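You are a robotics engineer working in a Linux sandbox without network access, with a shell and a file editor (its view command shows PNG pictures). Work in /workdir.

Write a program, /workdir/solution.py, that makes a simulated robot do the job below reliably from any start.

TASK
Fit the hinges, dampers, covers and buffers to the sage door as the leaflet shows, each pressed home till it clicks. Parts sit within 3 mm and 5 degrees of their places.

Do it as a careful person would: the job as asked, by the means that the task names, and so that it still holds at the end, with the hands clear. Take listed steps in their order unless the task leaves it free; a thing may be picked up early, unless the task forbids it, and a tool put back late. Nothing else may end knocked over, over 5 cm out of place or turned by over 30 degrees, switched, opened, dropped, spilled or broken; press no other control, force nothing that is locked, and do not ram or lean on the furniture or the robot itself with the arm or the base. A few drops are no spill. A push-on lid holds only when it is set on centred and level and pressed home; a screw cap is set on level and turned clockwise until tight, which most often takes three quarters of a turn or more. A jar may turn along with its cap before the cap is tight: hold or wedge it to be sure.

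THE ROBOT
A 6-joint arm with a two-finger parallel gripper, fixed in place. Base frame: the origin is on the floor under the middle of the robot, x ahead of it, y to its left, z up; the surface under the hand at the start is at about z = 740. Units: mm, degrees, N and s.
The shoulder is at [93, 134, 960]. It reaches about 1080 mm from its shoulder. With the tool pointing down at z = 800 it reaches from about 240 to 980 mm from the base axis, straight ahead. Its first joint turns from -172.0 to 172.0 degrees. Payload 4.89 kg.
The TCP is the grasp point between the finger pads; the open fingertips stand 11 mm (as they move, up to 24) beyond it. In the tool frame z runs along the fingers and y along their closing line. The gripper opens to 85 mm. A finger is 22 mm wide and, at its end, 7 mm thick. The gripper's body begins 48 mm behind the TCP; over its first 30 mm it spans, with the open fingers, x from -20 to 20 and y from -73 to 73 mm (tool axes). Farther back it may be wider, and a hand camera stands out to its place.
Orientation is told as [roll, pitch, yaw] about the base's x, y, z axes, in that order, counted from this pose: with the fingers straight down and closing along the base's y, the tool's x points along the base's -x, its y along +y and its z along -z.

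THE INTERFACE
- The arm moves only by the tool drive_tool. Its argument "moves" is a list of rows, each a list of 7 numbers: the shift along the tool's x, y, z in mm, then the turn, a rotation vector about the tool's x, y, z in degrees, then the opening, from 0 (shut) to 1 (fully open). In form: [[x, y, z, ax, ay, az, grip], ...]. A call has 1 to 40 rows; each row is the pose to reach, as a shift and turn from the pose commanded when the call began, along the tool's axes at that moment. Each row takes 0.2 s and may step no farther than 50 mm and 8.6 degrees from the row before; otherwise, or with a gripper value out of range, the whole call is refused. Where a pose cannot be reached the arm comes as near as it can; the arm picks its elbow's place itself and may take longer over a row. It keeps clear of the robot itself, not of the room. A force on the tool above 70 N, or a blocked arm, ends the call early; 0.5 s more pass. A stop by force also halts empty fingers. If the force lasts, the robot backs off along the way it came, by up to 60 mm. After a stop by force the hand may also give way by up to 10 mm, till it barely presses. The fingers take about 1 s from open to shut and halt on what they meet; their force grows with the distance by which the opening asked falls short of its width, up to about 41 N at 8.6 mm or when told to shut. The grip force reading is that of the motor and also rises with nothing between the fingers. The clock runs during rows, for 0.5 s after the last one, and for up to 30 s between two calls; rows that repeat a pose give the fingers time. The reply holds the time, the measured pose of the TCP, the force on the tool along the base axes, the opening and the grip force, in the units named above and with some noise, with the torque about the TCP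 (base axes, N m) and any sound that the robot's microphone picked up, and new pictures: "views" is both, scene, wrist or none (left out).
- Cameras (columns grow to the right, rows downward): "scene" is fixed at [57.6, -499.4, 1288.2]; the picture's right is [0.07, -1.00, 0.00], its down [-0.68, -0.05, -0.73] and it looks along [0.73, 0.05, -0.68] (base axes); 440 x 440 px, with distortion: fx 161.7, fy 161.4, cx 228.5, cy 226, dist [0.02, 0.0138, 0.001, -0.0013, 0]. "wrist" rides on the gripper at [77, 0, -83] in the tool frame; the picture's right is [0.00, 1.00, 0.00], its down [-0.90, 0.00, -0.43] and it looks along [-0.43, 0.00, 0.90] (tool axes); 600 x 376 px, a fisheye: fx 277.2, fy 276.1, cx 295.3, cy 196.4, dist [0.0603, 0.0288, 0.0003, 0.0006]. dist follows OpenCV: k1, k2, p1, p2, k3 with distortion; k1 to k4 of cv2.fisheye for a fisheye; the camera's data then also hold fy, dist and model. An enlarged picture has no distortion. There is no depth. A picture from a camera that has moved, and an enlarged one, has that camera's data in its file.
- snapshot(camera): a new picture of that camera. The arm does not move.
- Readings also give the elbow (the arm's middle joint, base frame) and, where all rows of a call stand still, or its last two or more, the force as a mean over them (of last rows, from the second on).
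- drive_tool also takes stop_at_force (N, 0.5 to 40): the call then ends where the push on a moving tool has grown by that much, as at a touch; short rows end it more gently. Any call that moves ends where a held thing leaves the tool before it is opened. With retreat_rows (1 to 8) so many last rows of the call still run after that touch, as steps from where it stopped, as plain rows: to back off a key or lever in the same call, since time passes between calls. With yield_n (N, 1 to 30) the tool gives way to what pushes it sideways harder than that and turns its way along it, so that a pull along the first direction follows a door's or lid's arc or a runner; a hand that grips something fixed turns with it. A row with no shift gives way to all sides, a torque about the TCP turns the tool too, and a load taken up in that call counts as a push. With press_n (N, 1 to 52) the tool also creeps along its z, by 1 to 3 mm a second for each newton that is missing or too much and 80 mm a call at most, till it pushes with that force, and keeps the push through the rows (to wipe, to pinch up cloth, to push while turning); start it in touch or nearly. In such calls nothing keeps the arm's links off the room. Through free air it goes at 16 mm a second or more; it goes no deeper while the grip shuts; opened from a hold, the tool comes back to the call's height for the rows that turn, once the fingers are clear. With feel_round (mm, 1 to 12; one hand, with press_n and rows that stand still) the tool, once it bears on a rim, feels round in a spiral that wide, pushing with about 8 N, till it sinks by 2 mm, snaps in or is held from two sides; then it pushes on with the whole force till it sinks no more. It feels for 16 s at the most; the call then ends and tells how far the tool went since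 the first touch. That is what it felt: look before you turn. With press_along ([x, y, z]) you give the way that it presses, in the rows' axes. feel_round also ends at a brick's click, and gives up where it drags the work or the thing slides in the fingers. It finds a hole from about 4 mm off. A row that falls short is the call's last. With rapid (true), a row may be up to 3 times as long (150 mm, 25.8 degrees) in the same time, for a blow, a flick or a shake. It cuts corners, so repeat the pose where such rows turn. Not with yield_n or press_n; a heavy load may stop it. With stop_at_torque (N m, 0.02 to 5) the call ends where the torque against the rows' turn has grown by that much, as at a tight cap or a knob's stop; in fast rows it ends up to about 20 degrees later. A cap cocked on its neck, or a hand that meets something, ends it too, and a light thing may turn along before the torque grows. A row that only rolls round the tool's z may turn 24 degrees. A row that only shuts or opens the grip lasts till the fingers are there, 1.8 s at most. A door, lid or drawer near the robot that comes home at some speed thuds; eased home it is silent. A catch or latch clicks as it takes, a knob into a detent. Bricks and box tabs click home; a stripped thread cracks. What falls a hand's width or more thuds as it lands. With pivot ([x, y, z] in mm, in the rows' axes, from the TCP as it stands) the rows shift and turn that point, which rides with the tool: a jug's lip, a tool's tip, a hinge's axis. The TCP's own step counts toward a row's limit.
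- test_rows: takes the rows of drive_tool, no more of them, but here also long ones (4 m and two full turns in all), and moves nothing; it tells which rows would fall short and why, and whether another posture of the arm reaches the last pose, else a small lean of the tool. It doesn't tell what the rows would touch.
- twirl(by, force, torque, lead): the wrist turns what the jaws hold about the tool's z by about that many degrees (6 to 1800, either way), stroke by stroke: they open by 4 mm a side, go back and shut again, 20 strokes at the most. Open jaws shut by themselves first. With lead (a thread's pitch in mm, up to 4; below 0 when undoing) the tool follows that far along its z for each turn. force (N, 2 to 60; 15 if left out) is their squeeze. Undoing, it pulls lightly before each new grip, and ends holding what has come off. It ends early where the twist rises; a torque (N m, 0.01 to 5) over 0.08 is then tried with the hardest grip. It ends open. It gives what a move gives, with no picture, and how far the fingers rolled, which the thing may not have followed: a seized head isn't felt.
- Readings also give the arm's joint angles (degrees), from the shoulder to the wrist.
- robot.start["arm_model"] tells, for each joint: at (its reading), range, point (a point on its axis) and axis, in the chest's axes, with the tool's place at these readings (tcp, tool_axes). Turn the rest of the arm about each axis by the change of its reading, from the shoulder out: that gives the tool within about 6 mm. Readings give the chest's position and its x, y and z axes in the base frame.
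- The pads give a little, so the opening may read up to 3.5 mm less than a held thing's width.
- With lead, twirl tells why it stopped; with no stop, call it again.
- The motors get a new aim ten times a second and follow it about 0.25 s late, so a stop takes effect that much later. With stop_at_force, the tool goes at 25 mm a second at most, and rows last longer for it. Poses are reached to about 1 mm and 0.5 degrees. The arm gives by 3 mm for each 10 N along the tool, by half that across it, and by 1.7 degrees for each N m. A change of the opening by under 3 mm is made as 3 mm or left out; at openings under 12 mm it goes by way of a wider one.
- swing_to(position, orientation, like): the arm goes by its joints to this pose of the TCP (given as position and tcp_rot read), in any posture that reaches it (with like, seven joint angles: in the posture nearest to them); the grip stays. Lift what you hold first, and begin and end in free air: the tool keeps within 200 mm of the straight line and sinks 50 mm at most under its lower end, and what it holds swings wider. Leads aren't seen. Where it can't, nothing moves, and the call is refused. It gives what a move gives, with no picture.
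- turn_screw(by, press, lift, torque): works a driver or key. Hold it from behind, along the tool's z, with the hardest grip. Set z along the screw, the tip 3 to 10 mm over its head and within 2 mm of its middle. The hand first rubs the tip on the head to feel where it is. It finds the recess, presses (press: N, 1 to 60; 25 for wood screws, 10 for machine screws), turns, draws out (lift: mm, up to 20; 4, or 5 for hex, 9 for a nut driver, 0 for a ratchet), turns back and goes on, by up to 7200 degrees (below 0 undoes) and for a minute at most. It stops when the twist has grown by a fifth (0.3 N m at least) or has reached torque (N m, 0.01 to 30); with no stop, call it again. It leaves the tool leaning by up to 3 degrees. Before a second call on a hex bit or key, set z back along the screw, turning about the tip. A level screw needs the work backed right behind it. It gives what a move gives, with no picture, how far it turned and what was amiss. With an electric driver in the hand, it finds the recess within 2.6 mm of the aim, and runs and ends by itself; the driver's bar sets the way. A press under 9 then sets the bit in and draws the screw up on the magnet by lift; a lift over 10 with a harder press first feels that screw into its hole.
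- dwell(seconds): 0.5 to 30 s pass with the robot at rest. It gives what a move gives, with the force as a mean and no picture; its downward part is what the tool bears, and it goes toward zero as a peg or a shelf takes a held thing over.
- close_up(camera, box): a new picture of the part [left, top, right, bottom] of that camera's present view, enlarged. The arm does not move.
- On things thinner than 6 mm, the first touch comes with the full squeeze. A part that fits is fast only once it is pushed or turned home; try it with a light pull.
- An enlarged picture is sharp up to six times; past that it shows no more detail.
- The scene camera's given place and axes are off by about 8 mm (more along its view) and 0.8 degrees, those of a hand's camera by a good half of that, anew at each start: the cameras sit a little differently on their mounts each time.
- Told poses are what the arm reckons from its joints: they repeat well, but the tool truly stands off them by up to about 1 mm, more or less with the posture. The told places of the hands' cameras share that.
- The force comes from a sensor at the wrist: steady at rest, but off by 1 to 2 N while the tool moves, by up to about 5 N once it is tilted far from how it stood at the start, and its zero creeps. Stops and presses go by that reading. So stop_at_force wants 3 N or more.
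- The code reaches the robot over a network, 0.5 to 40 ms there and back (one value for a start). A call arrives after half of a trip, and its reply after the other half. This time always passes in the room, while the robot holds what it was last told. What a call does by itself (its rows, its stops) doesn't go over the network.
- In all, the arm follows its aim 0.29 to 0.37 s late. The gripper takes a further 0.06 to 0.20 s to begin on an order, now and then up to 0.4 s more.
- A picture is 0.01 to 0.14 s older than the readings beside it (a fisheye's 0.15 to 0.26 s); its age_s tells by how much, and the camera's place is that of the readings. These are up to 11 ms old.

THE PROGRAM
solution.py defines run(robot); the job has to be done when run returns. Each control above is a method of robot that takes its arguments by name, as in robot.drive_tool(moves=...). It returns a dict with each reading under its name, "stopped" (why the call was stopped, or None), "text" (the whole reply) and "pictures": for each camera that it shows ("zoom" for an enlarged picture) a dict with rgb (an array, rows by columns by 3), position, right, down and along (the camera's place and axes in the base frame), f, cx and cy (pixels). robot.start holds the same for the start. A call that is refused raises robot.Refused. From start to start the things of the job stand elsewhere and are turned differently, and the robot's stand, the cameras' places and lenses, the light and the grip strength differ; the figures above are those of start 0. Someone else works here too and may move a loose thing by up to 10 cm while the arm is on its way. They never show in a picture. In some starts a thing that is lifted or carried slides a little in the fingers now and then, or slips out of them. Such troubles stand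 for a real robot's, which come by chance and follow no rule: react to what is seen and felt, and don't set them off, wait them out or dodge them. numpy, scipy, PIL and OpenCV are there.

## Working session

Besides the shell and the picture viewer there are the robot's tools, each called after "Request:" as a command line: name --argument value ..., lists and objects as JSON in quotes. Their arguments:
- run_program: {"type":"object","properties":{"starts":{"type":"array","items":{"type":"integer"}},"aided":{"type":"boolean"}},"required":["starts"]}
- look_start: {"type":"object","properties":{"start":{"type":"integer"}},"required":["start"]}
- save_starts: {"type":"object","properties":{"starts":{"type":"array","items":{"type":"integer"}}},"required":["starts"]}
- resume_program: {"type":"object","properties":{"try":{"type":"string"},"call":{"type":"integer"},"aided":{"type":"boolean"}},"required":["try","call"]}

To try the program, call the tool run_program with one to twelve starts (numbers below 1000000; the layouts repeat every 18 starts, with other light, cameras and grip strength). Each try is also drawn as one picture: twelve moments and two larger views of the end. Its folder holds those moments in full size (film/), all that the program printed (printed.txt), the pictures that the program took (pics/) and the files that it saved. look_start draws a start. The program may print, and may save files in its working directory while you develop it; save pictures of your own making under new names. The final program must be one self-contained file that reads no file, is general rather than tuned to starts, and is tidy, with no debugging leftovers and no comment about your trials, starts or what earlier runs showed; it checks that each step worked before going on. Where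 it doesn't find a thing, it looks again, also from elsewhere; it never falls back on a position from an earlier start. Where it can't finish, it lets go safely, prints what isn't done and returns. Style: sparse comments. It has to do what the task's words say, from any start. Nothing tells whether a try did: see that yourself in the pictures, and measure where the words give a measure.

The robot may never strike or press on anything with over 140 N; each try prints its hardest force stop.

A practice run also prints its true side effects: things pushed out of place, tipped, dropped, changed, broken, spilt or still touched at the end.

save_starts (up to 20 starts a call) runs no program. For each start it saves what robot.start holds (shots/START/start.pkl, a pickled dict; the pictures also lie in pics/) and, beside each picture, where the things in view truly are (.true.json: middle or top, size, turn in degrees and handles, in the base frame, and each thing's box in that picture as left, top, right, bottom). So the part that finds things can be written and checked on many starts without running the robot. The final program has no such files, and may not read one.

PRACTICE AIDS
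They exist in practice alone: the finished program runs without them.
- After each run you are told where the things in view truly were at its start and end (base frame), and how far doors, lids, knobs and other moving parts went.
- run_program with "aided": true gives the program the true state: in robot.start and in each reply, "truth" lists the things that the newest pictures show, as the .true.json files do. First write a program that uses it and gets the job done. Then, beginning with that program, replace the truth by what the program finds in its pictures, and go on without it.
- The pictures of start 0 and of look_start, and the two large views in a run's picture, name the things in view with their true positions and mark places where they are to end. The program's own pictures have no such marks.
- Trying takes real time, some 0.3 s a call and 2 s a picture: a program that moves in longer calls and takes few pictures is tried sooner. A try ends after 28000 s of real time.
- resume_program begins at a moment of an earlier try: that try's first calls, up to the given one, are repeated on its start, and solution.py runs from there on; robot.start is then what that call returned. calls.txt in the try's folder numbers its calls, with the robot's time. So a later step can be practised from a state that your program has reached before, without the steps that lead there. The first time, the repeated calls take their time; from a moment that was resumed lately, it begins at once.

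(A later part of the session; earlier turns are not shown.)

View /workdir/view/sc0.png

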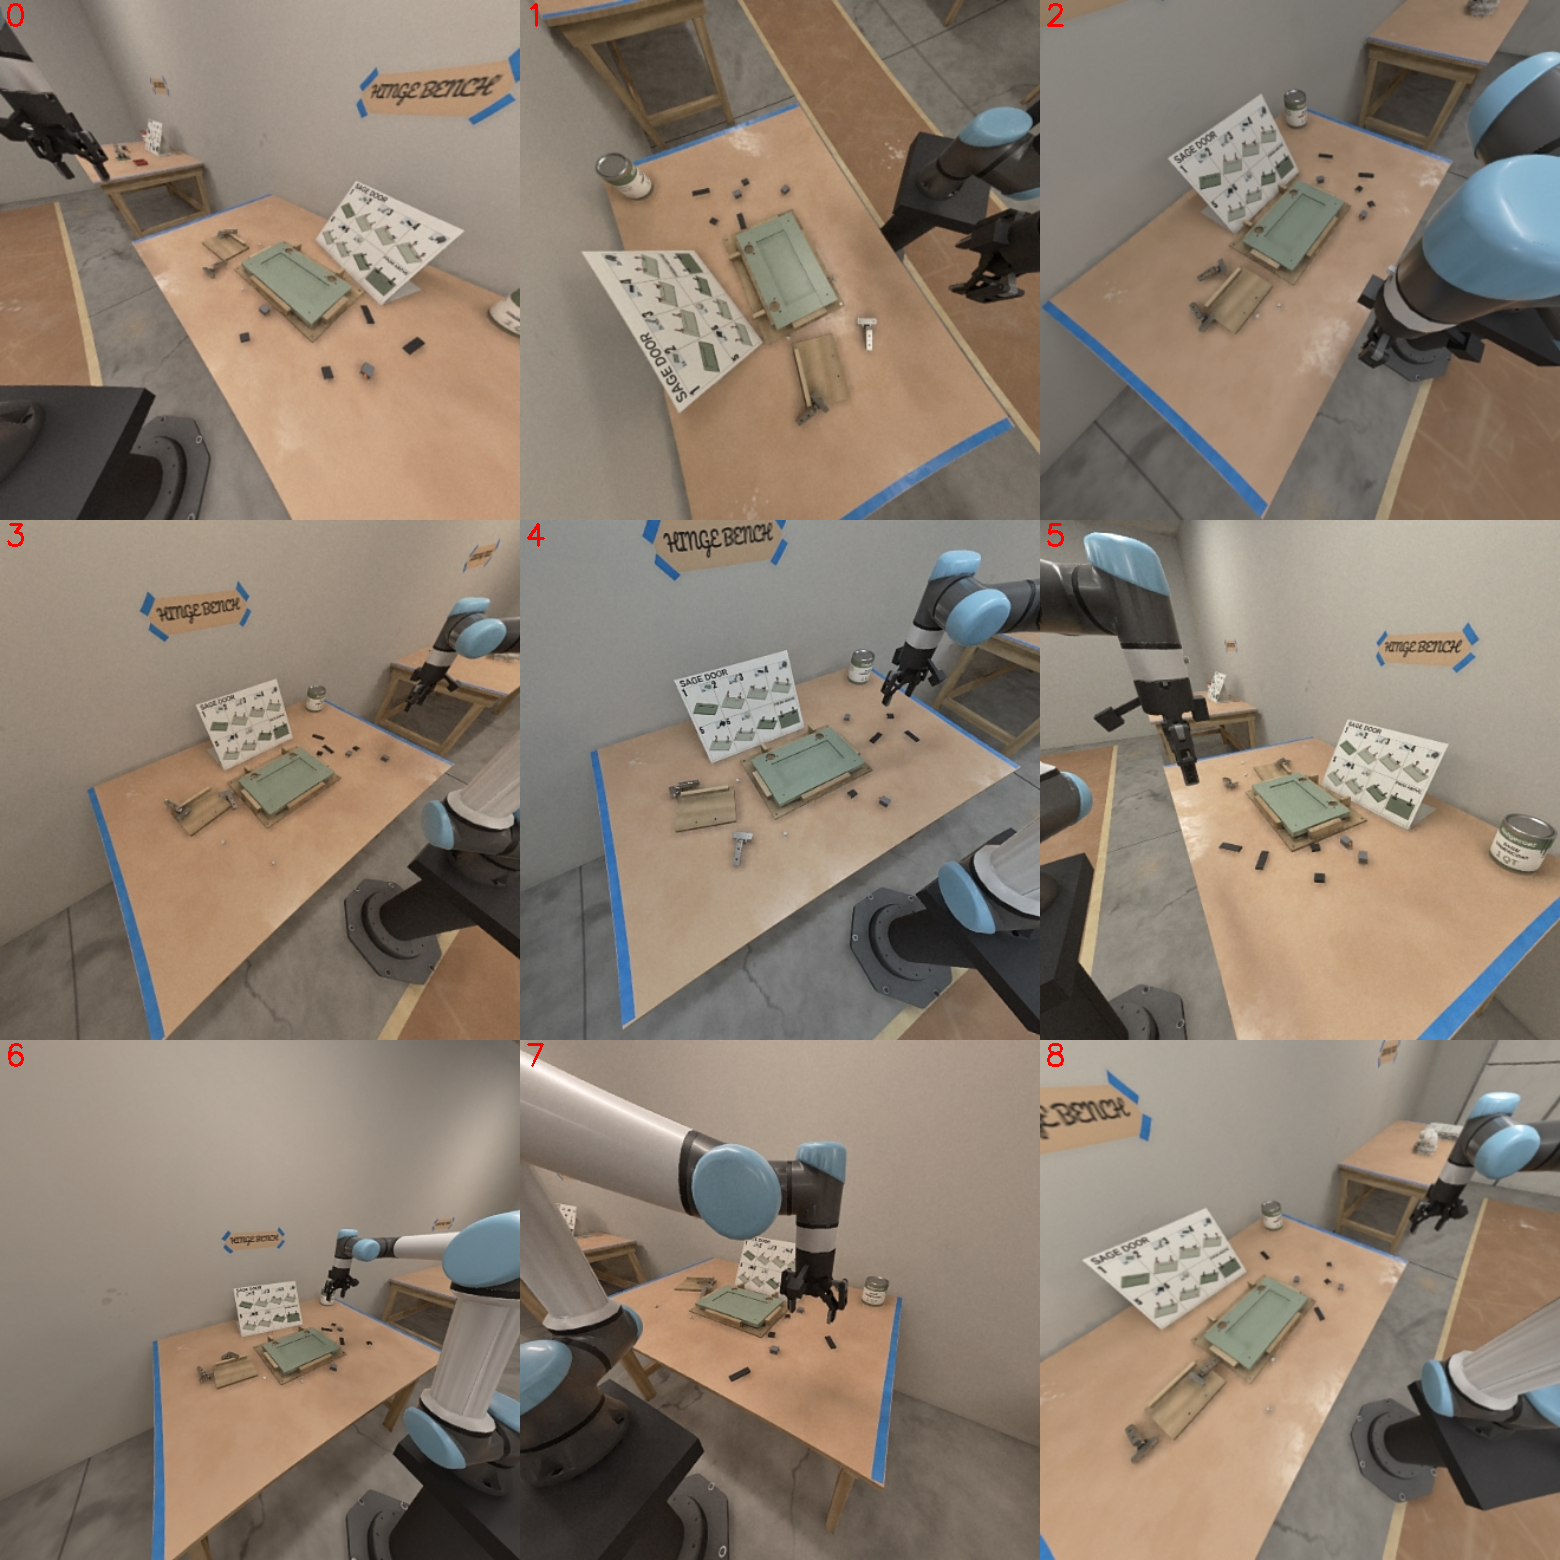

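View /workdir/view/sc1.png

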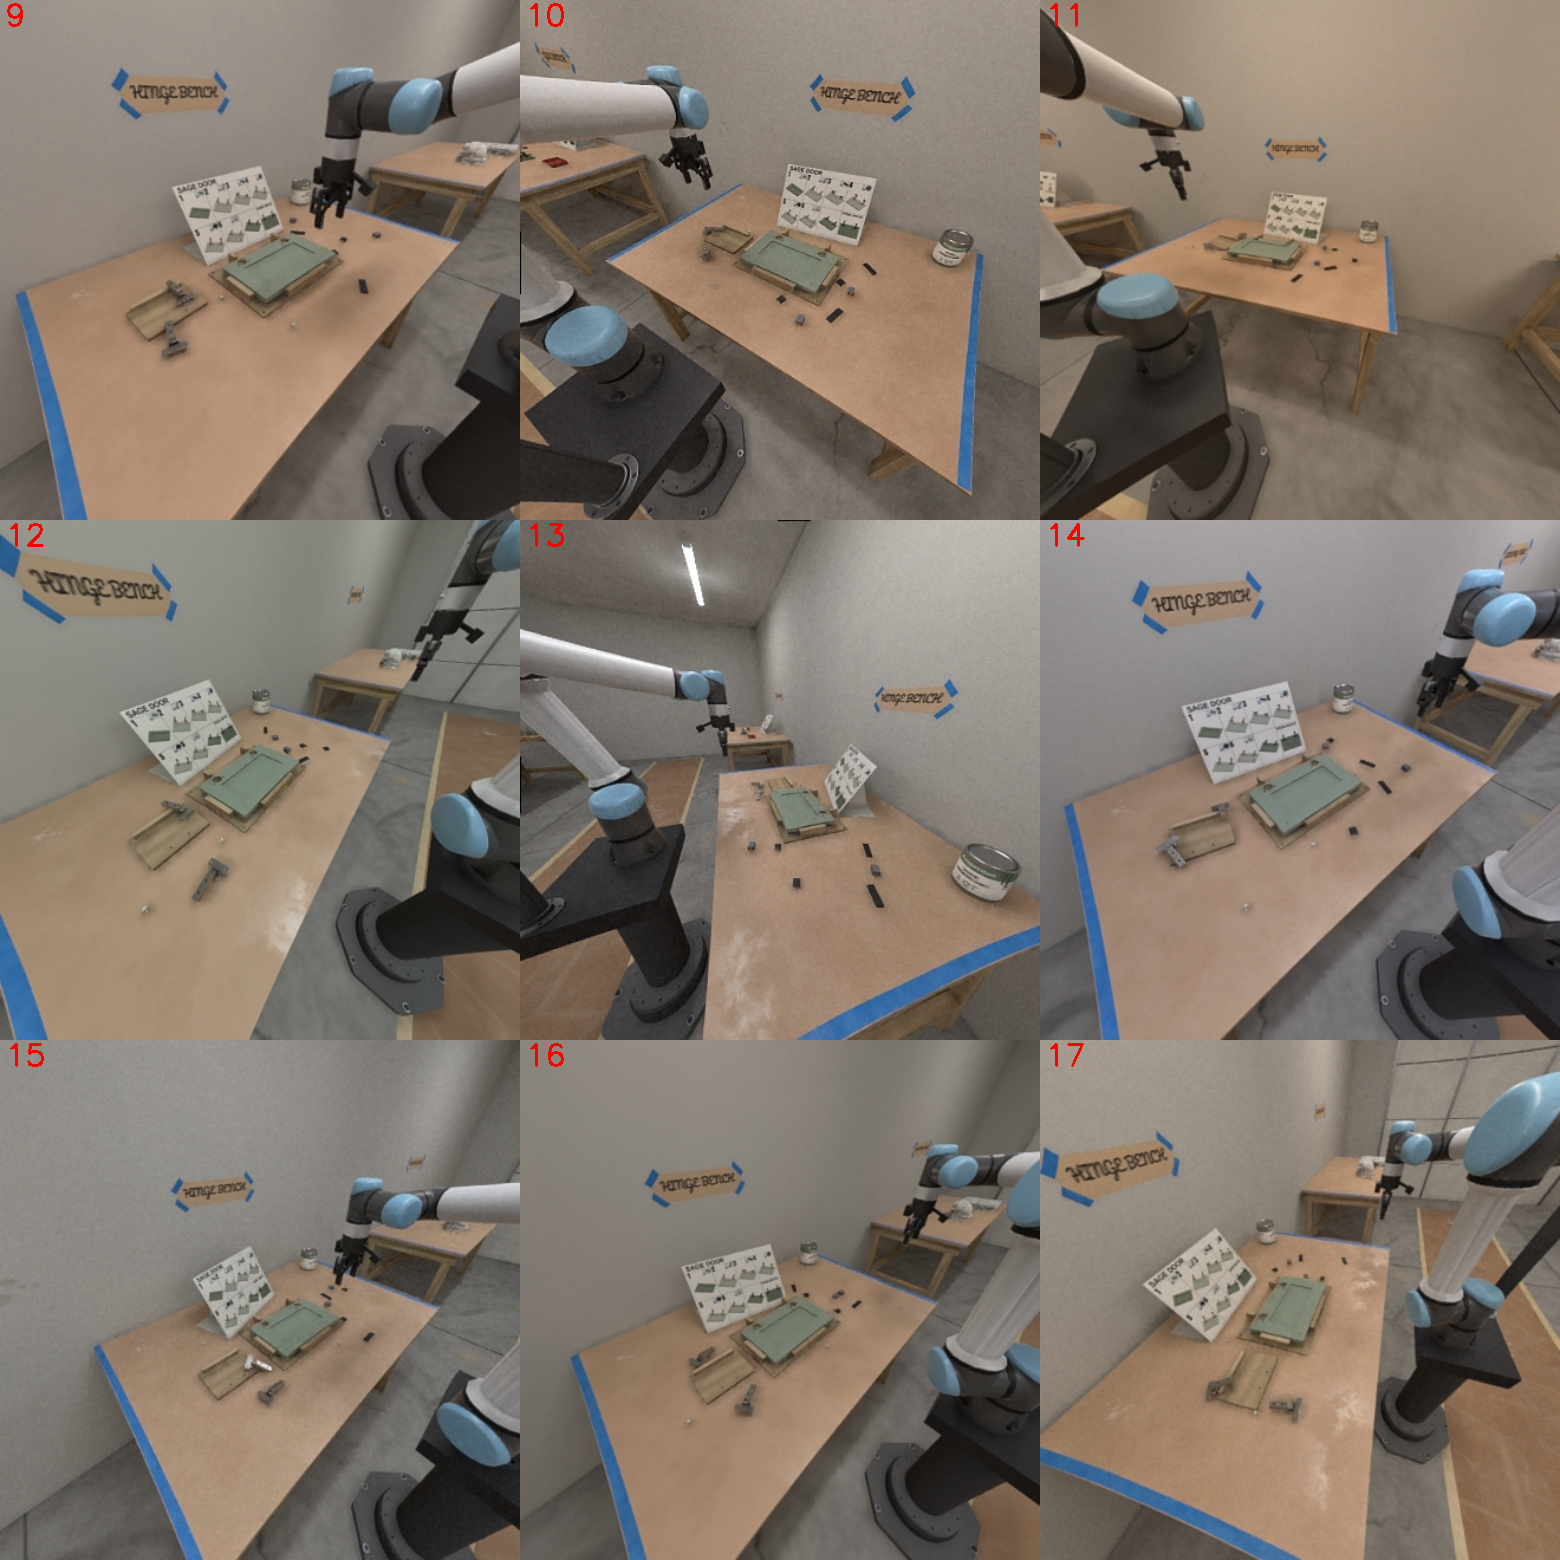

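```bash
cd /workdir; cat > base.py <<'E'
import numpy as np, cv2, pickle
from scipy.spatial.transform import Rotation as Rot
R0=np.diag([-1.,1,-1])
def rot_of(rpy): return Rot.from_euler('xyz',rpy,degrees=True).as_matrix()@R0
def rpy_of(R): return Rot.from_matrix(R@R0).as_euler('xyz',degrees=True)
class Arm:
    def __init__(s,robot):
        s.r=robot; s.take(robot.start); s.grip=min(1,robot.start['gripper_width']/85); s.n=0
    def take(s,o):
        s.o=o; s.p=np.array(o['position'],float); s.R=rot_of(o['tcp_rot']); return o
    def go(s,p,R=None,grip=None,step=45,hold=0,**kw):
        R=s.R if R is None else R
        if grip is not None: s.grip=grip
        d=s.R.T@(np.array(p)-s.p); rv=Rot.from_matrix(s.R.T@R).as_rotvec(degrees=True)
        n=int(max(1,np.ceil(np.linalg.norm(d)/step),np.ceil(np.linalg.norm(rv)/8)))
        rows=[[*(d*k/n),*(rv*k/n),s.grip] for k in range(1,n+1)]
        rows+= [rows[-1]]*hold
        return s.take(s.r.drive_tool(moves=[[float(v) for v in r] for r in rows],**kw))
    def shot(s,name,box=None,cam='wrist'):
        o=s.r.snapshot(camera=cam) if box is None else s.r.close_up(camera=cam,box=box)
        pickle.dump(o,open(f'{name}.pkl','wb'))
        return o
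E
cat base.py > solution.py; cat >> solution.py <<'E'
def run(robot):
    a=Arm(robot)
    print(robot.start.get('truth'))
    a.go([685,150,1000],rot_of([0,0,0]),hold=2)
    print(a.o['text'])
    a.shot('a')
    a.go([740,150,1000],rot_of([0,-25,0]),hold=2)
    o=a.shot('b'); print(o['text']); print(o.get('truth'))
    for i,box in enumerate([[150,100,300,250],[300,100,450,250],[150,200,300,350],[300,200,450,350],[150,80,450,376]]):
        o=a.shot(f'b{i}',box)
        print(o['text'], {k:(v if k!='rgb' else v.shape) for k,v in o['pictures']['zoom'].items()})
    a.go([720,150,900],rot_of([0,25,0]),hold=2)
    a.shot('c')
    a.shot('c0',[150,50,450,350])
    a.shot('s',[130,100,260,230],'scene')
E
```

```text
(no output)
```

Request:
run_program --starts '[4]' --aided true

```text
start 4: the program ran to its end; ended at 7 s after 13 calls; force stops 0; side effects: none; picture: runs/003_start4/film.png
truly, at the start (base frame, mm): press-in hinge middle [822.0, 578.0, 756.0], turned -177.0 degrees; press-in hinge middle [516.0, 499.0, 753.0], turned 54.0 degrees; cup cover middle [681.0, -190.0, 744.0], turned -73.0 degrees; cup cover middle [612.0, -325.0, 744.0], turned 1.0 degrees; hinge damper middle [427.0, 4.0, 750.0], turned 111.0 degrees; hinge damper middle [841.0, -161.0, 750.0], turned 41.0 degrees; arm cover middle [506.0, 76.0, 745.0], turned 3.0 degrees; arm cover middle [754.0, -339.0, 745.0], turned 144.0 degrees; door buffer middle [761.0, 402.0, 746.0], turned 68.0 degrees; door buffer middle [493.0, 356.0, 746.0], turned -169.0 degrees; bored sage door middle [685.0, 150.0, 776.0], turned -90.0 degrees
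truly, at the end (base frame, mm): press-in hinge middle [822.0, 578.0, 756.0], turned -177.0 degrees; press-in hinge middle [516.0, 499.0, 753.0], turned 54.0 degrees; cup cover middle [681.0, -190.0, 744.0], turned -73.0 degrees; cup cover middle [612.0, -325.0, 744.0], turned 1.0 degrees; hinge damper middle [427.0, 4.0, 750.0], turned 111.0 degrees; hinge damper middle [841.0, -161.0, 750.0], turned 41.0 degrees; arm cover middle [506.0, 76.0, 745.0], turned 3.0 degrees; arm cover middle [754.0, -339.0, 745.0], turned 144.0 degrees; door buffer middle [761.0, 402.0, 746.0], turned 68.0 degrees; door buffer middle [493.0, 356.0, 746.0], turned -169.0 degrees; bored sage door middle [685.0, 150.0, 776.0], turned -90.0 degrees; hinge leaflet middle [985.0, 248.0, 873.0], turned -91.0 degrees; hinge rest middle [706.0, 540.0, 756.0], turned -109.0 degrees
: [427.0, 4.0, 750.0], 'size': [24.0, 38.0, 21.0], 'yaw': 111.0, 'tilt': 0, 'foot_top_z': [740.0, 761.0]}, {'name': 'hinge damper', 'centre': [841.0, -161.0, 750.0], 'size': [24.0, 38.0, 21.0], 'yaw': 41.0, 'tilt': 0, 'foot_top_z': [740.0, 761.0]}, {'name': 'arm cover', 'centre': [506.0, 76.0, 745.0], 'size': [24.0, 28.0, 11.0], 'yaw': 3.0, 'tilt': 0, 'foot_top_z': [740.0, 751.0]}, {'name': 'arm cover', 'centre': [754.0, -339.0, 745.0], 'size': [24.0, 28.0, 11.0], 'yaw': 144.0, 'tilt': 0, 'foot_top_z': [740.0, 751.0]}, {'name': 'door buffer', 'centre': [761.0, 402.0, 746.0], 'size': [12.0, 12.0, 16.0], 'yaw': 68.0, 'tilt': 91, 'foot_top_z': [740.0, 753.0]}, {'name': 'bored sage door', 'centre': [685.0, 150.0, 776.0], 'size': [360.0, 220.0, 19.0], 'yaw': -90.0, 'tilt': 0, 'foot_top_z': [767.0, 786.0]}, {'name': 'hinge leaflet', 'centre': [985.0, 248.0, 873.0], 'size': [420.0, 193.0, 265.0], 'yaw': -91.0, 'tilt': 0, 'foot_top_z':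 [740.0, 1005.0]}]
3.59 times; it has an f, cx and cy of its own {'position': array([ 635.6,  149.5, 1044.1]), 'right': array([ 9.e-04,  1.e+00, -9.e-04]), 'down': array([6.400e-01, 1.000e-04, 7.684e-01]), 'along': array([ 0.7684, -0.0012, -0.64  ]), 'f': 994.8, 'cx': 582.5, 'cy': 388.5, 'age_s': 0.225, 'rgb': (600, 600, 3)}
3.53 times; it has an f, cx and cy of its own {'position': array([ 635.6,  149.5, 1044.1]), 'right': array([ 9.e-04,  1.e+00, -9.e-04]), 'down': array([6.400e-01, 1.000e-04, 7.684e-01]), 'along': array([ 0.7684, -0.0012, -0.64  ]), 'f': 978.1, 'cx': -16.8, 'cy': 388.1, 'age_s': 0.232, 'rgb': (600, 600, 3)}
3.36 times; it has an f, cx and cy of its own {'position': array([ 635.6,  149.5, 1044.1]), 'right': array([ 9.e-04,  1.e+00, -9.e-04]), 'down': array([6.400e-01, 1.000e-04, 7.684e-01]), 'along': array([ 0.7684, -0.0012, -0.64  ]), 'f': 931.9, 'cx': 579.6, 'cy': -12.2, 'age_s': 0.249, 'rgb': (600, 600, 3)}
3.33 times; it has an f, cx and cy of its own {'position': array([ 635.6,  149.5, 1044.1]), 'right': array([ 9.e-04,  1.e+00, -9.e-04]), 'down': array([6.400e-01, 1.000e-04, 7.684e-01]), 'along': array([ 0.7684, -0.0012, -0.64  ]), 'f': 921.8, 'cx': -15.0, 'cy': -12.1, 'age_s': 0.232, 'rgb': (600, 600, 3)}
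1.63 times; it has an f, cx and cy of its own {'position': array([ 635.6,  149.5, 1044.2]), 'right': array([ 9.e-04,  1.e+00, -9.e-04]), 'down': array([6.400e-01, 1.000e-04, 7.684e-01]), 'along': array([ 0.7684, -0.0012, -0.64  ]), 'f': 451.2, 'cx': 288.8, 'cy': 227.6, 'age_s': 0.239, 'rgb': (600, 600, 3)}
```

```bash
cd /workdir; ls -R runs/003_start4; cat runs/003_start4/calls.txt; head -c 5000 runs/003_start4/printed.txt
```

```text
runs/003_start4:
a.pkl
b.pkl
b0.pkl
b1.pkl
b2.pkl
b3.pkl
b4.pkl
c.pkl
c0.pkl
calls.txt
film
film.png
pics
printed.txt
s.pkl
solution.py

runs/003_start4/film:
00_0s.png
01_0s.png
02_0s.png
03_7s.png
04_7s.png
05_7s.png
06_7s.png
07_7s.png
08_7s.png
09_7s.png
10_7s.png
11_7s.png

runs/003_start4/pics:
000_scene.json
000_scene.png
000_wrist.json
000_wrist.png
002_wrist.json
002_wrist.png
004_wrist.json
004_wrist.png
005_zoom.json
005_zoom.png
006_zoom.json
006_zoom.png
007_zoom.json
007_zoom.png
008_zoom.json
008_zoom.png
009_zoom.json
009_zoom.png
012_wrist.json
012_wrist.png
013_zoom.json
013_zoom.png
014_zoom.json
014_zoom.png
1 2.3 s drive_tool
2 2.3 s snapshot
3 4.2 s drive_tool
4 4.2 s snapshot
5 4.2 s close_up
6 4.3 s close_up
7 4.3 s close_up
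8 4.4 s close_up
9 4.4 s close_up
10 6.9 s drive_tool
11 6.9 s snapshot
12 6.9 s close_up
13 7.0 s close_up
[{'name': 'press-in hinge', 'centre': [822.0, 578.0, 756.0], 'size': [62.0, 99.0, 36.0], 'yaw': -177.0, 'tilt': 28, 'foot_top_z': [714.0, 797.0]}, {'name': 'press-in hinge', 'centre': [516.0, 499.0, 753.0], 'size': [62.0, 99.0, 36.0], 'yaw': 54.0, 'tilt': 17, 'foot_top_z': [721.0, 785.0]}, {'name': 'cup cover', 'centre': [681.0, -190.0, 744.0], 'size': [68.0, 23.0, 8.0], 'yaw': -73.0, 'tilt': 0, 'foot_top_z': [740.0, 748.0]}, {'name': 'cup cover', 'centre': [612.0, -325.0, 744.0], 'size': [68.0, 23.0, 8.0], 'yaw': 1.0, 'tilt': 0, 'foot_top_z': [740.0, 748.0]}, {'name': 'hinge damper', 'centre': [427.0, 4.0, 750.0], 'size': [24.0, 38.0, 21.0], 'yaw': 111.0, 'tilt': 0, 'foot_top_z': [740.0, 761.0]}, {'name': 'hinge damper', 'centre': [841.0, -161.0, 750.0], 'size': [24.0, 38.0, 21.0], 'yaw': 41.0, 'tilt': 0, 'foot_top_z': [740.0, 761.0]}, {'name': 'arm cover', 'centre': [506.0, 76.0, 745.0], 'size': [24.0, 28.0, 11.0], 'yaw': 3.0, 'tilt': 0, 'foot_top_z': [740.0, 751.0]}, {'name': 'arm cover', 'centre': [754.0, -339.0, 745.0], 'size': [24.0, 28.0, 11.0], 'yaw': 144.0, 'tilt': 0, 'foot_top_z': [740.0, 751.0]}, {'name': 'door buffer', 'centre': [761.0, 402.0, 746.0], 'size': [12.0, 12.0, 16.0], 'yaw': 68.0, 'tilt': 91, 'foot_top_z': [740.0, 753.0]}, {'name': 'door buffer', 'centre': [493.0, 356.0, 746.0], 'size': [12.0, 12.0, 16.0], 'yaw': -169.0, 'tilt': 91, 'foot_top_z': [740.0, 753.0]}, {'name': 'bored sage door', 'centre': [685.0, 150.0, 776.0], 'size': [360.0, 220.0, 19.0], 'yaw': -90.0, 'tilt': 0, 'foot_top_z': [767.0, 786.0]}]
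t: 2.3
position: [684.8, 150.0, 999.9]
tcp_rot: [0.0, 0.0, 0.1]
force: [0.1, -1.0, 0.0]
mean force: [0.44, -0.24, 0.23]
torque: [0.14, 0.01, 0.0]
gripper_width: 85.3
gripper_force: 0.1
joint angles: [1.5, 21.2, 0.0, 85.8, 107.0, 90.0, 1.4]
elbow: [213.1, 11.1, 1355.9]
joints allow a turn about the tool's z of: [170.0, -170.0]
chest position: [0.2, -0.2, 960.0]
chest axes: [[1.0, 0.0001, 0.0], [-0.0001, 1.0, 0.0], [0.0, 0.0, 1.0]]
taken
[{'name': 'press-in hinge', 'centre': [822.0, 578.0, 756.0], 'size': [62.0, 99.0, 36.0], 'yaw': -177.0, 'tilt': 28, 'foot_top_z': [714.0, 797.0]}, {'name': 'press-in hinge', 'centre': [516.0, 499.0, 753.0], 'size': [62.0, 99.0, 36.0], 'yaw': 54.0, 'tilt': 17, 'foot_top_z': [721.0, 785.0]}, {'name': 'cup cover', 'centre': [681.0, -190.0, 744.0], 'size': [68.0, 23.0, 8.0], 'yaw': -73.0, 'tilt': 0, 'foot_top_z': [740.0, 748.0]}, {'name': 'cup cover', 'centre': [612.0, -325.0, 744.0], 'size': [68.0, 23.0, 8.0], 'yaw': 1.0, 'tilt': 0, 'foot_top_z': [740.0, 748.0]}, {'name': 'hinge damper', 'centre': [427.0, 4.0, 750.0], 'size': [24.0, 38.0, 21.0], 'yaw': 111.0, 'tilt': 0, 'foot_top_z': [740.0, 761.0]}, {'name': 'hinge damper', 'centre': [841.0, -161.0, 750.0], 'size': [24.0, 38.0, 21.0], 'yaw': 41.0, 'tilt': 0, 'foot_top_z': [740.0, 761.0]}, {'name': 'arm cover', 'centre': [506.0, 76.0, 745.0], 'size': [24.0, 28.0, 11.0], 'yaw': 3.0, 'tilt': 0, 'foot_top_z': [740.0, 751.0]}, {'name': 'arm cover', 'centre': [754.0, -339.0, 745.0], 'size': [24.0, 28.0, 11.0], 'yaw': 144.0, 'tilt': 0, 'foot_top_z': [740.0, 751.0]}, {'name': 'door buffer', 'centre': [761.0, 402.0, 746.0], 'size': [12.0, 12.0, 16.0], 'yaw': 68.0, 'tilt': 91, 'foot_top_z': [740.0, 753.0]}, {'name': 'bored sage door', 'centre': [685.0, 150.0, 776.0], 'size': [360.0, 220.0, 19.0], 'yaw':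 -90.0, 'tilt': 0, 'foot_top_z': [767.0, 786.0]}, {'name': 'hinge leaflet', 'centre': [985.0, 248.0, 873.0], 'size': [420.0, 193.0, 265.0], 'yaw': -91.0, 'tilt': 0, 'foot_top_z': [740.0, 1005.0]}]
3.59 times; it has an f, cx and cy of its own {'position': array([ 635.6,  149.5, 1044.1]), 'right': array([ 9.e-04,  1.e+00, -9.e-04]), 'down': array([6.400e-01, 1.000e-04, 7.684e-01]), 'along': array([ 0.7684, -0.0012, -0.64  ]), 'f': 994.8, 'cx': 582.5, 'cy': 388.5, 'age_s': 0.225, 'rgb': (600, 600, 3)}
3.53 times; it has an f, cx and cy of its own {'position': array([ 635.6,  149.5, 1044.1]), 'right': array([ 9.e-04,  1.e+00, -9.e-04]), 'down': array([6.400e-01, 1.000e-04, 7.684e-01]), 'along': array([ 0.7684, -0.0012, -0.64  ]), 'f': 978.1, 'cx': -16.8, 'cy': 388.1, 'age_s': 0.232, 'rgb': (600, 600, 3)}
3.36 times; it has an f, cx and cy of its own {'position': array([ 635.6,  149.5, 1044.1]), 'right': array([ 9.e-04,  1.e+00, -9.e-04]), 'down': array([6.400e-01, 1.000e-04, 7.684e-01]), 'along': array([ 0.7684, -0.0012, -0.64  ]), 'f': 931.9, 'cx': 579.6, 'cy': -12.2, 'age_s': 0.249, 'rgb': (600, 600, 3)}
3.33 times; it has an f, cx and cy of its own {'position': array([ 635.6,  149.5, 1044.1]), 'right': array([ 9.e-04,  1.e+00, -9.e-04]), 'down': array([6.400e-01, 1.000e-04, 7.684e-01]), 'along': array([ 0.7684, -0.0012, -0.64  ]), 'f': 921.8, 'cx': -15.0, 'cy': -12.1, 'age_s': 0.232, 'rgb': (600, 600, 3)}
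1.63 times; it has an f, cx and cy of its own {'position': array([ 635.6,  149.5, 1044.2]), 'right': array([ 9.e-04,  1.e+00, -9.e-04]), 'down': array([6.400e-01, 1.000e-04, 7.684e-01]), 'along': array([ 0.7684, 
```

View /workdir/runs/003_start4/film.png

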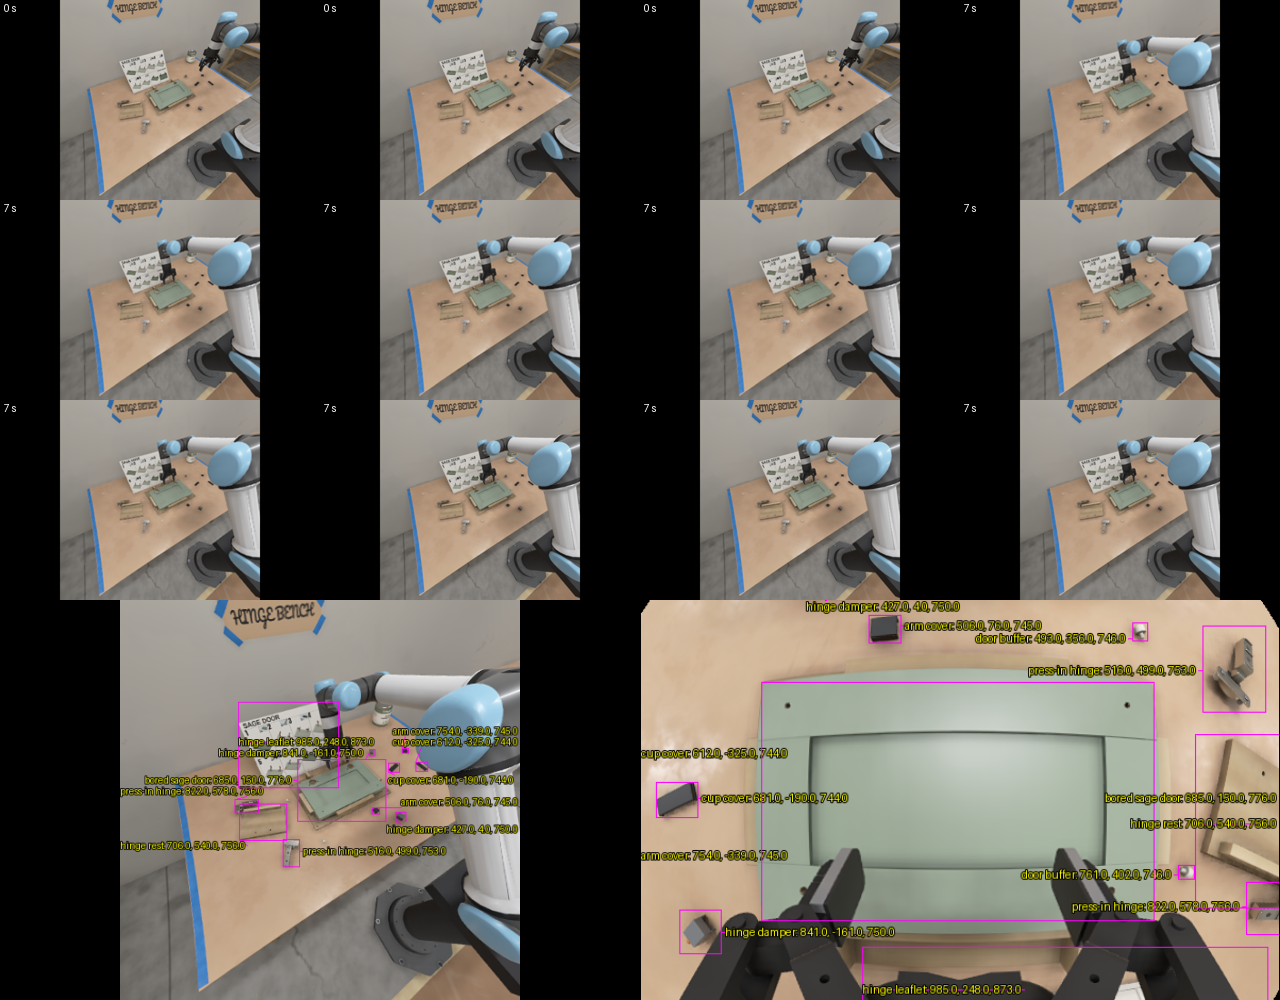

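View /workdir/runs/003_start4/pics/004_wrist.png

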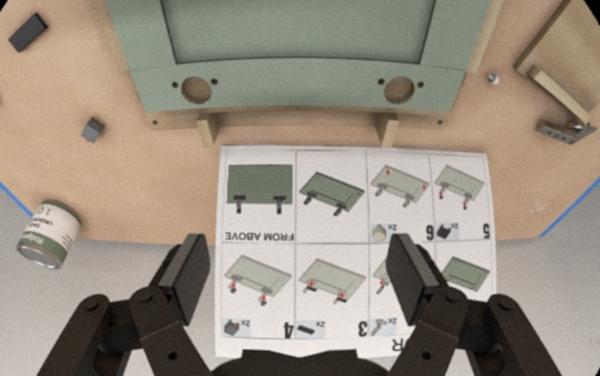

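View /workdir/runs/003_start4/pics/014_zoom.png

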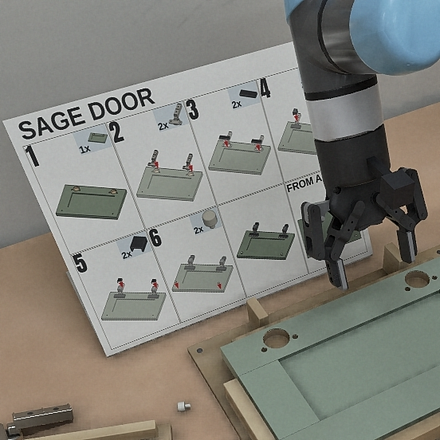

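```bash
cd /workdir; cat >> base.py <<'E'
def project(c,P):
    P=np.atleast_2d(P)-c['position']
    x,y,z=P@c['right'],P@c['down'],P@c['along']
    if c.get('model')=='fisheye':
        r=np.hypot(x,y)+1e-9; t=np.arctan2(r,z); k=c['dist']
        s=t*(1+k[0]*t**2+k[1]*t**4+k[2]*t**6+k[3]*t**8)/r
        return np.c_[c['f']*x*s+c['cx'],c['fy']*y*s+c['cy']]
    return np.c_[c['f']*x/z+c['cx'],c.get('fy',c['f'])*y/z+c['cy']]
CAM=np.array([77.,0,-83]); ALONG=np.array([-.4305,0,.9026])
def look_pose(target,dist,az,el,off=12):
    # camera looks at target, heading az, el degrees below the horizontal; target off deg above the picture's middle
    pitch=(el-off)-64.5
    R=Rot.from_euler('z',az,degrees=True).as_matrix()@rot_of([0,pitch,0])
    a,e=np.radians(az),np.radians(el)
    d=np.array([np.cos(a)*np.cos(e),np.sin(a)*np.cos(e),-np.sin(e)])
    return np.array(target)-dist*d-R@CAM,R
def zoom_at(a,name,P,half):
    c=a.r.snapshot(camera='wrist')['pictures']['wrist'] if getattr(a,'cp',None) is None or np.abs(a.cp-a.p).max()>0.5 else a.c
    a.c=c; a.cp=a.p.copy()
    u,v=project(c,P)[0]
    return a.shot(name,[int(u-half),int(v-half),int(u+half),int(v+half)])
E
cat base.py > solution.py; cat >> solution.py <<'E'
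def run(robot):
    a=Arm(robot)
    T=robot.start['truth']
    a.go([685,200,1050],rot_of([0,0,0]),hold=2)
    p,R=look_pose([985,248,873],330,0,30,off=14)
    a.go(p,R,hold=2); print(a.o['text'])
    for i,(y,z,x) in enumerate([(395,915,1000),(297,915,1000),(199,915,1000),(101,915,1000),(395,800,925),(297,800,925),(199,800,925),(101,800,925)]):
        zoom_at(a,f'L{i}',[x,y,z],58)
    a.go([600,200,1000],rot_of([0,0,0]),hold=2)
    for k,ix,dist in (('h',1,190),('cc',2,180),('d',4,170),('ac',6,170),('bu',9,170)):
        c=np.array(T[ix]['centre'])
        for j,(az,el) in enumerate([(0,88),(0,50),(80,50),(-80,50),(160,50)]):
            p,R=look_pose(c,dist+(30 if el<60 else 0),az,el,off=12 if el<60 else 20)
            a.go([p[0],p[1],max(p[2],900)],R) if j==0 else None
            a.go(p,R,hold=2)
            print(k,j,a.p.round(),p.round())
            zoom_at(a,f'{k}{j}',c,{'h':90,'cc':65}.get(k,48))
        a.go(a.p+[0,0,80],rot_of([0,0,0]))
E
```

```text
(no output)
```

Request:
run_program --starts '[4]' --aided true

```text
start 4: the program crashed; ended at 5 s after 8 calls; force stops 0; side effects: none; picture: runs/004_start4/film.png
truly, at the start (base frame, mm): press-in hinge middle [822.0, 578.0, 756.0], turned -177.0 degrees; press-in hinge middle [516.0, 499.0, 753.0], turned 54.0 degrees; cup cover middle [681.0, -190.0, 744.0], turned -73.0 degrees; cup cover middle [612.0, -325.0, 744.0], turned 1.0 degrees; hinge damper middle [427.0, 4.0, 750.0], turned 111.0 degrees; hinge damper middle [841.0, -161.0, 750.0], turned 41.0 degrees; arm cover middle [506.0, 76.0, 745.0], turned 3.0 degrees; arm cover middle [754.0, -339.0, 745.0], turned 144.0 degrees; door buffer middle [761.0, 402.0, 746.0], turned 68.0 degrees; door buffer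 middle [493.0, 356.0, 746.0], turned -169.0 degrees; bored sage door middle [685.0, 150.0, 776.0], turned -90.0 degrees
truly, at the end (base frame, mm): press-in hinge middle [822.0, 578.0, 756.0], turned -177.0 degrees; press-in hinge middle [516.0, 499.0, 753.0], turned 54.0 degrees; cup cover middle [681.0, -190.0, 744.0], turned -73.0 degrees; cup cover middle [612.0, -325.0, 744.0], turned 1.0 degrees; hinge damper middle [427.0, 4.0, 750.0], turned 111.0 degrees; hinge damper middle [841.0, -161.0, 750.0], turned 41.0 degrees; arm cover middle [506.0, 76.0, 745.0], turned 3.0 degrees; arm cover middle [754.0, -339.0, 745.0], turned 144.0 degrees; door buffer middle [761.0, 402.0, 746.0], turned 68.0 degrees; hinge leaflet middle [985.0, 248.0, 873.0], turned -91.0 degrees; bored sage door middle [685.0, 150.0, 776.0], turned -90.0 degrees; hinge rest middle [706.0, 540.0, 756.0], turned -109.0 degrees
t: 4.9
position: [812.0, 248.1, 1041.2]
tcp_rot: [-0.2, -48.6, 0.1]
force: [-0.9, -1.3, 1.6]
mean force: [-0.25, -1.21, 2.39]
torque: [0.09, 0.1, 0.08]
gripper_width: 85.3
gripper_force: 0.0
joint angles: [11.1, 29.1, 0.0, 92.4, 169.5, 98.4, 7.3]
elbow: [260.9, 46.9, 1332.0]
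joints allow a turn about the tool's z of: [160.0, -180.0]
chest position: [0.2, -0.2, 960.0]
chest axes: [[1.0, 0.0, 0.0], [0.0, 1.0, 0.0], [0.0, 0.0, 1.0]]
Traceback (most recent call last):
  File "solution.py", line 51, in run
    zoom_at(a,f'L{i}',[x,y,z],58)
    ~~~~~~~^^^^^^^^^^^^^^^^^^^^^^
  File "solution.py", line 43, in zoom_at
    return a.shot(name,[int(u-half),int(v-half),int(u+half),int(v+half)])
           ~~~~~~^^^^^^^^^^^^^^^^^^^^^^^^^^^^^^^^^^^^^^^^^^^^^^^^^^^^^^^^
  File "solution.py", line 20, in shot
    o=s.r.snapshot(camera=cam) if box is None else s.r.close_up(camera=cam,box=box)
                                                   ~~~~~~~~~~~~^^^^^^^^^^^^^^^^^^^^
Refused: -4 is not a number from 0 to 376
```

```bash
cd /workdir; python3 - <<'E'
s=open('base.py').read()
s=s.replace("u,v=project(c,P)[0]\n","u,v=project(c,P)[0]\n    u=np.clip(u,half,600-half); v=np.clip(v,half,376-half)\n")
open('base.py','w').write(s)
s=open('solution.py').read()
s=s.replace("u,v=project(c,P)[0]\n","u,v=project(c,P)[0]\n    u=np.clip(u,half,600-half); v=np.clip(v,half,376-half)\n").replace("330,0,30,off=14","340,0,33,off=10")
open('solution.py','w').write(s)
E
cat > sheet.py <<'E'
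import sys,pickle,cv2,numpy as np
def sheet(out,files,cols,flip=False,size=None):
    ims=[]
    for f in files:
        if f.endswith('.pkl'):
            p=pickle.load(open(f,'rb'))['pictures']; im=list(p.values())[0]['rgb'][...,::-1].copy()
        else: im=cv2.imread(f)
        if flip: im=im[::-1,::-1].copy()
        if size: im=cv2.resize(im,(size,int(size*im.shape[0]/im.shape[1])),interpolation=cv2.INTER_AREA)
        cv2.putText(im,f.split('/')[-1][:-4],(4,16),0,.55,(0,0,255),1)
        ims.append(im)
    h=max(i.shape[0] for i in ims); w=max(i.shape[1] for i in ims)
    rows=(len(ims)+cols-1)//cols
    o=np.zeros((rows*h,cols*w,3),np.uint8)
    for k,i in enumerate(ims): o[k//cols*h:k//cols*h+i.shape[0],k%cols*w:k%cols*w+i.shape[1]]=i
    cv2.imwrite(out,o)
if __name__=='__main__':
    sheet(sys.argv[1],sys.argv[5:],int(sys.argv[2]),int(sys.argv[3]),int(sys.argv[4]))
E
```

```text
(no output)
```

Request:
run_program --starts '[4]' --aided true

```text
start 4: the program ran to its end; ended at 92 s after 94 calls; force stops 0; side effects: none; picture: runs/005_start4/film.png
truly, at the start (base frame, mm): press-in hinge middle [822.0, 578.0, 756.0], turned -177.0 degrees; press-in hinge middle [516.0, 499.0, 753.0], turned 54.0 degrees; cup cover middle [681.0, -190.0, 744.0], turned -73.0 degrees; cup cover middle [612.0, -325.0, 744.0], turned 1.0 degrees; hinge damper middle [427.0, 4.0, 750.0], turned 111.0 degrees; hinge damper middle [841.0, -161.0, 750.0], turned 41.0 degrees; arm cover middle [506.0, 76.0, 745.0], turned 3.0 degrees; arm cover middle [754.0, -339.0, 745.0], turned 144.0 degrees; door buffer middle [761.0, 402.0, 746.0], turned 68.0 degrees; door buffer middle [493.0, 356.0, 746.0], turned -169.0 degrees; bored sage door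 middle [685.0, 150.0, 776.0], turned -90.0 degrees
truly, at the end (base frame, mm): press-in hinge middle [822.0, 578.0, 756.0], turned -177.0 degrees; press-in hinge middle [516.0, 499.0, 753.0], turned 54.0 degrees; cup cover middle [681.0, -190.0, 744.0], turned -73.0 degrees; cup cover middle [612.0, -325.0, 744.0], turned 1.0 degrees; hinge damper middle [427.0, 4.0, 750.0], turned 111.0 degrees; hinge damper middle [841.0, -161.0, 750.0], turned 41.0 degrees; arm cover middle [506.0, 76.0, 745.0], turned 3.0 degrees; arm cover middle [754.0, -339.0, 745.0], turned 144.0 degrees; door buffer middle [761.0, 402.0, 746.0], turned 68.0 degrees; door buffer middle [493.0, 356.0, 746.0], turned -169.0 degrees; bored sage door middle [685.0, 150.0, 776.0], turned -90.0 degrees; hinge rest middle [706.0, 540.0, 756.0], turned -109.0 degrees
t: 4.7
position: [812.3, 248.3, 1047.8]
tcp_rot: [0.0, -41.3, 0.1]
force: [0.2, -1.5, 1.5]
mean force: [0.82, -1.48, 2.13]
torque: [0.13, 0.18, 0.11]
gripper_width: 85.3
gripper_force: 0.0
joint angles: [10.7, 28.0, 0.0, 87.8, 156.6, 97.0, 8.0]
elbow: [254.9, 43.9, 1335.0]
joints allow a turn about the tool's z of: [160.0, -180.0]
chest position: [0.2, -0.2, 960.0]
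chest axes: [[1.0, 0.0, 0.0], [0.0, 1.0, 0.0], [0.0, 0.0, 1.0]]
h 0 [581. 500. 854.] [581. 499. 855.]
h 1 [480. 500. 882.] [481. 499. 882.]
h 2 [510. 464. 882.] [510. 464. 882.]
h 3 [510. 534. 882.] [510. 534. 882.]
h 4 [530. 510. 881.] [549. 487. 882.]
cc 0 [ 746. -191.  836.] [ 747. -190.  836.]
cc 1 [ 652. -190.  865.] [ 652. -190.  865.]
cc 2 [ 676. -218.  865.] [ 676. -219.  865.]
cc 3 [ 675. -162.  864.] [ 676. -161.  865.]
cc 4 [ 709. -200.  866.] [ 708. -200.  865.]
d 0 [ 707. -200.  867.] [493.   4. 832.]
d 1 [ 704. -200.  866.] [404.   4. 863.]
d 2 [ 700. -199.  867.] [423. -18. 863.]
d 3 [423.  27. 862.] [423.  26. 863.]
d 4 [447.  -4. 863.] [448.  -4. 863.]
ac 0 [446.  -6. 863.] [572.  76. 827.]
ac 1 [447.  -7. 863.] [483.  76. 858.]
ac 2 [446.  -7. 863.] [502.  54. 858.]
ac 3 [502.  98. 858.] [502.  98. 858.]
ac 4 [524.  71. 858.] [527.  68. 858.]
bu 0 [523.  70. 858.] [559. 356. 828.]
bu 1 [523.  70. 858.] [470. 356. 859.]
bu 2 [523.  70. 858.] [489. 334. 859.]
bu 3 [491. 378. 861.] [489. 378. 859.]
bu 4 [504. 360. 860.] [514. 348. 859.]
```

```bash
cd /workdir; r=runs/005_start4; python3 sheet.py view/a.png 3 1 0 $r/L{0,1,2,3,4,5}.pkl;  python3 sheet.py view/b.png 3 1 0 $r/L{6,7}.pkl $r/h{0,1,2,3}.pkl
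```

```text
(no output)
```

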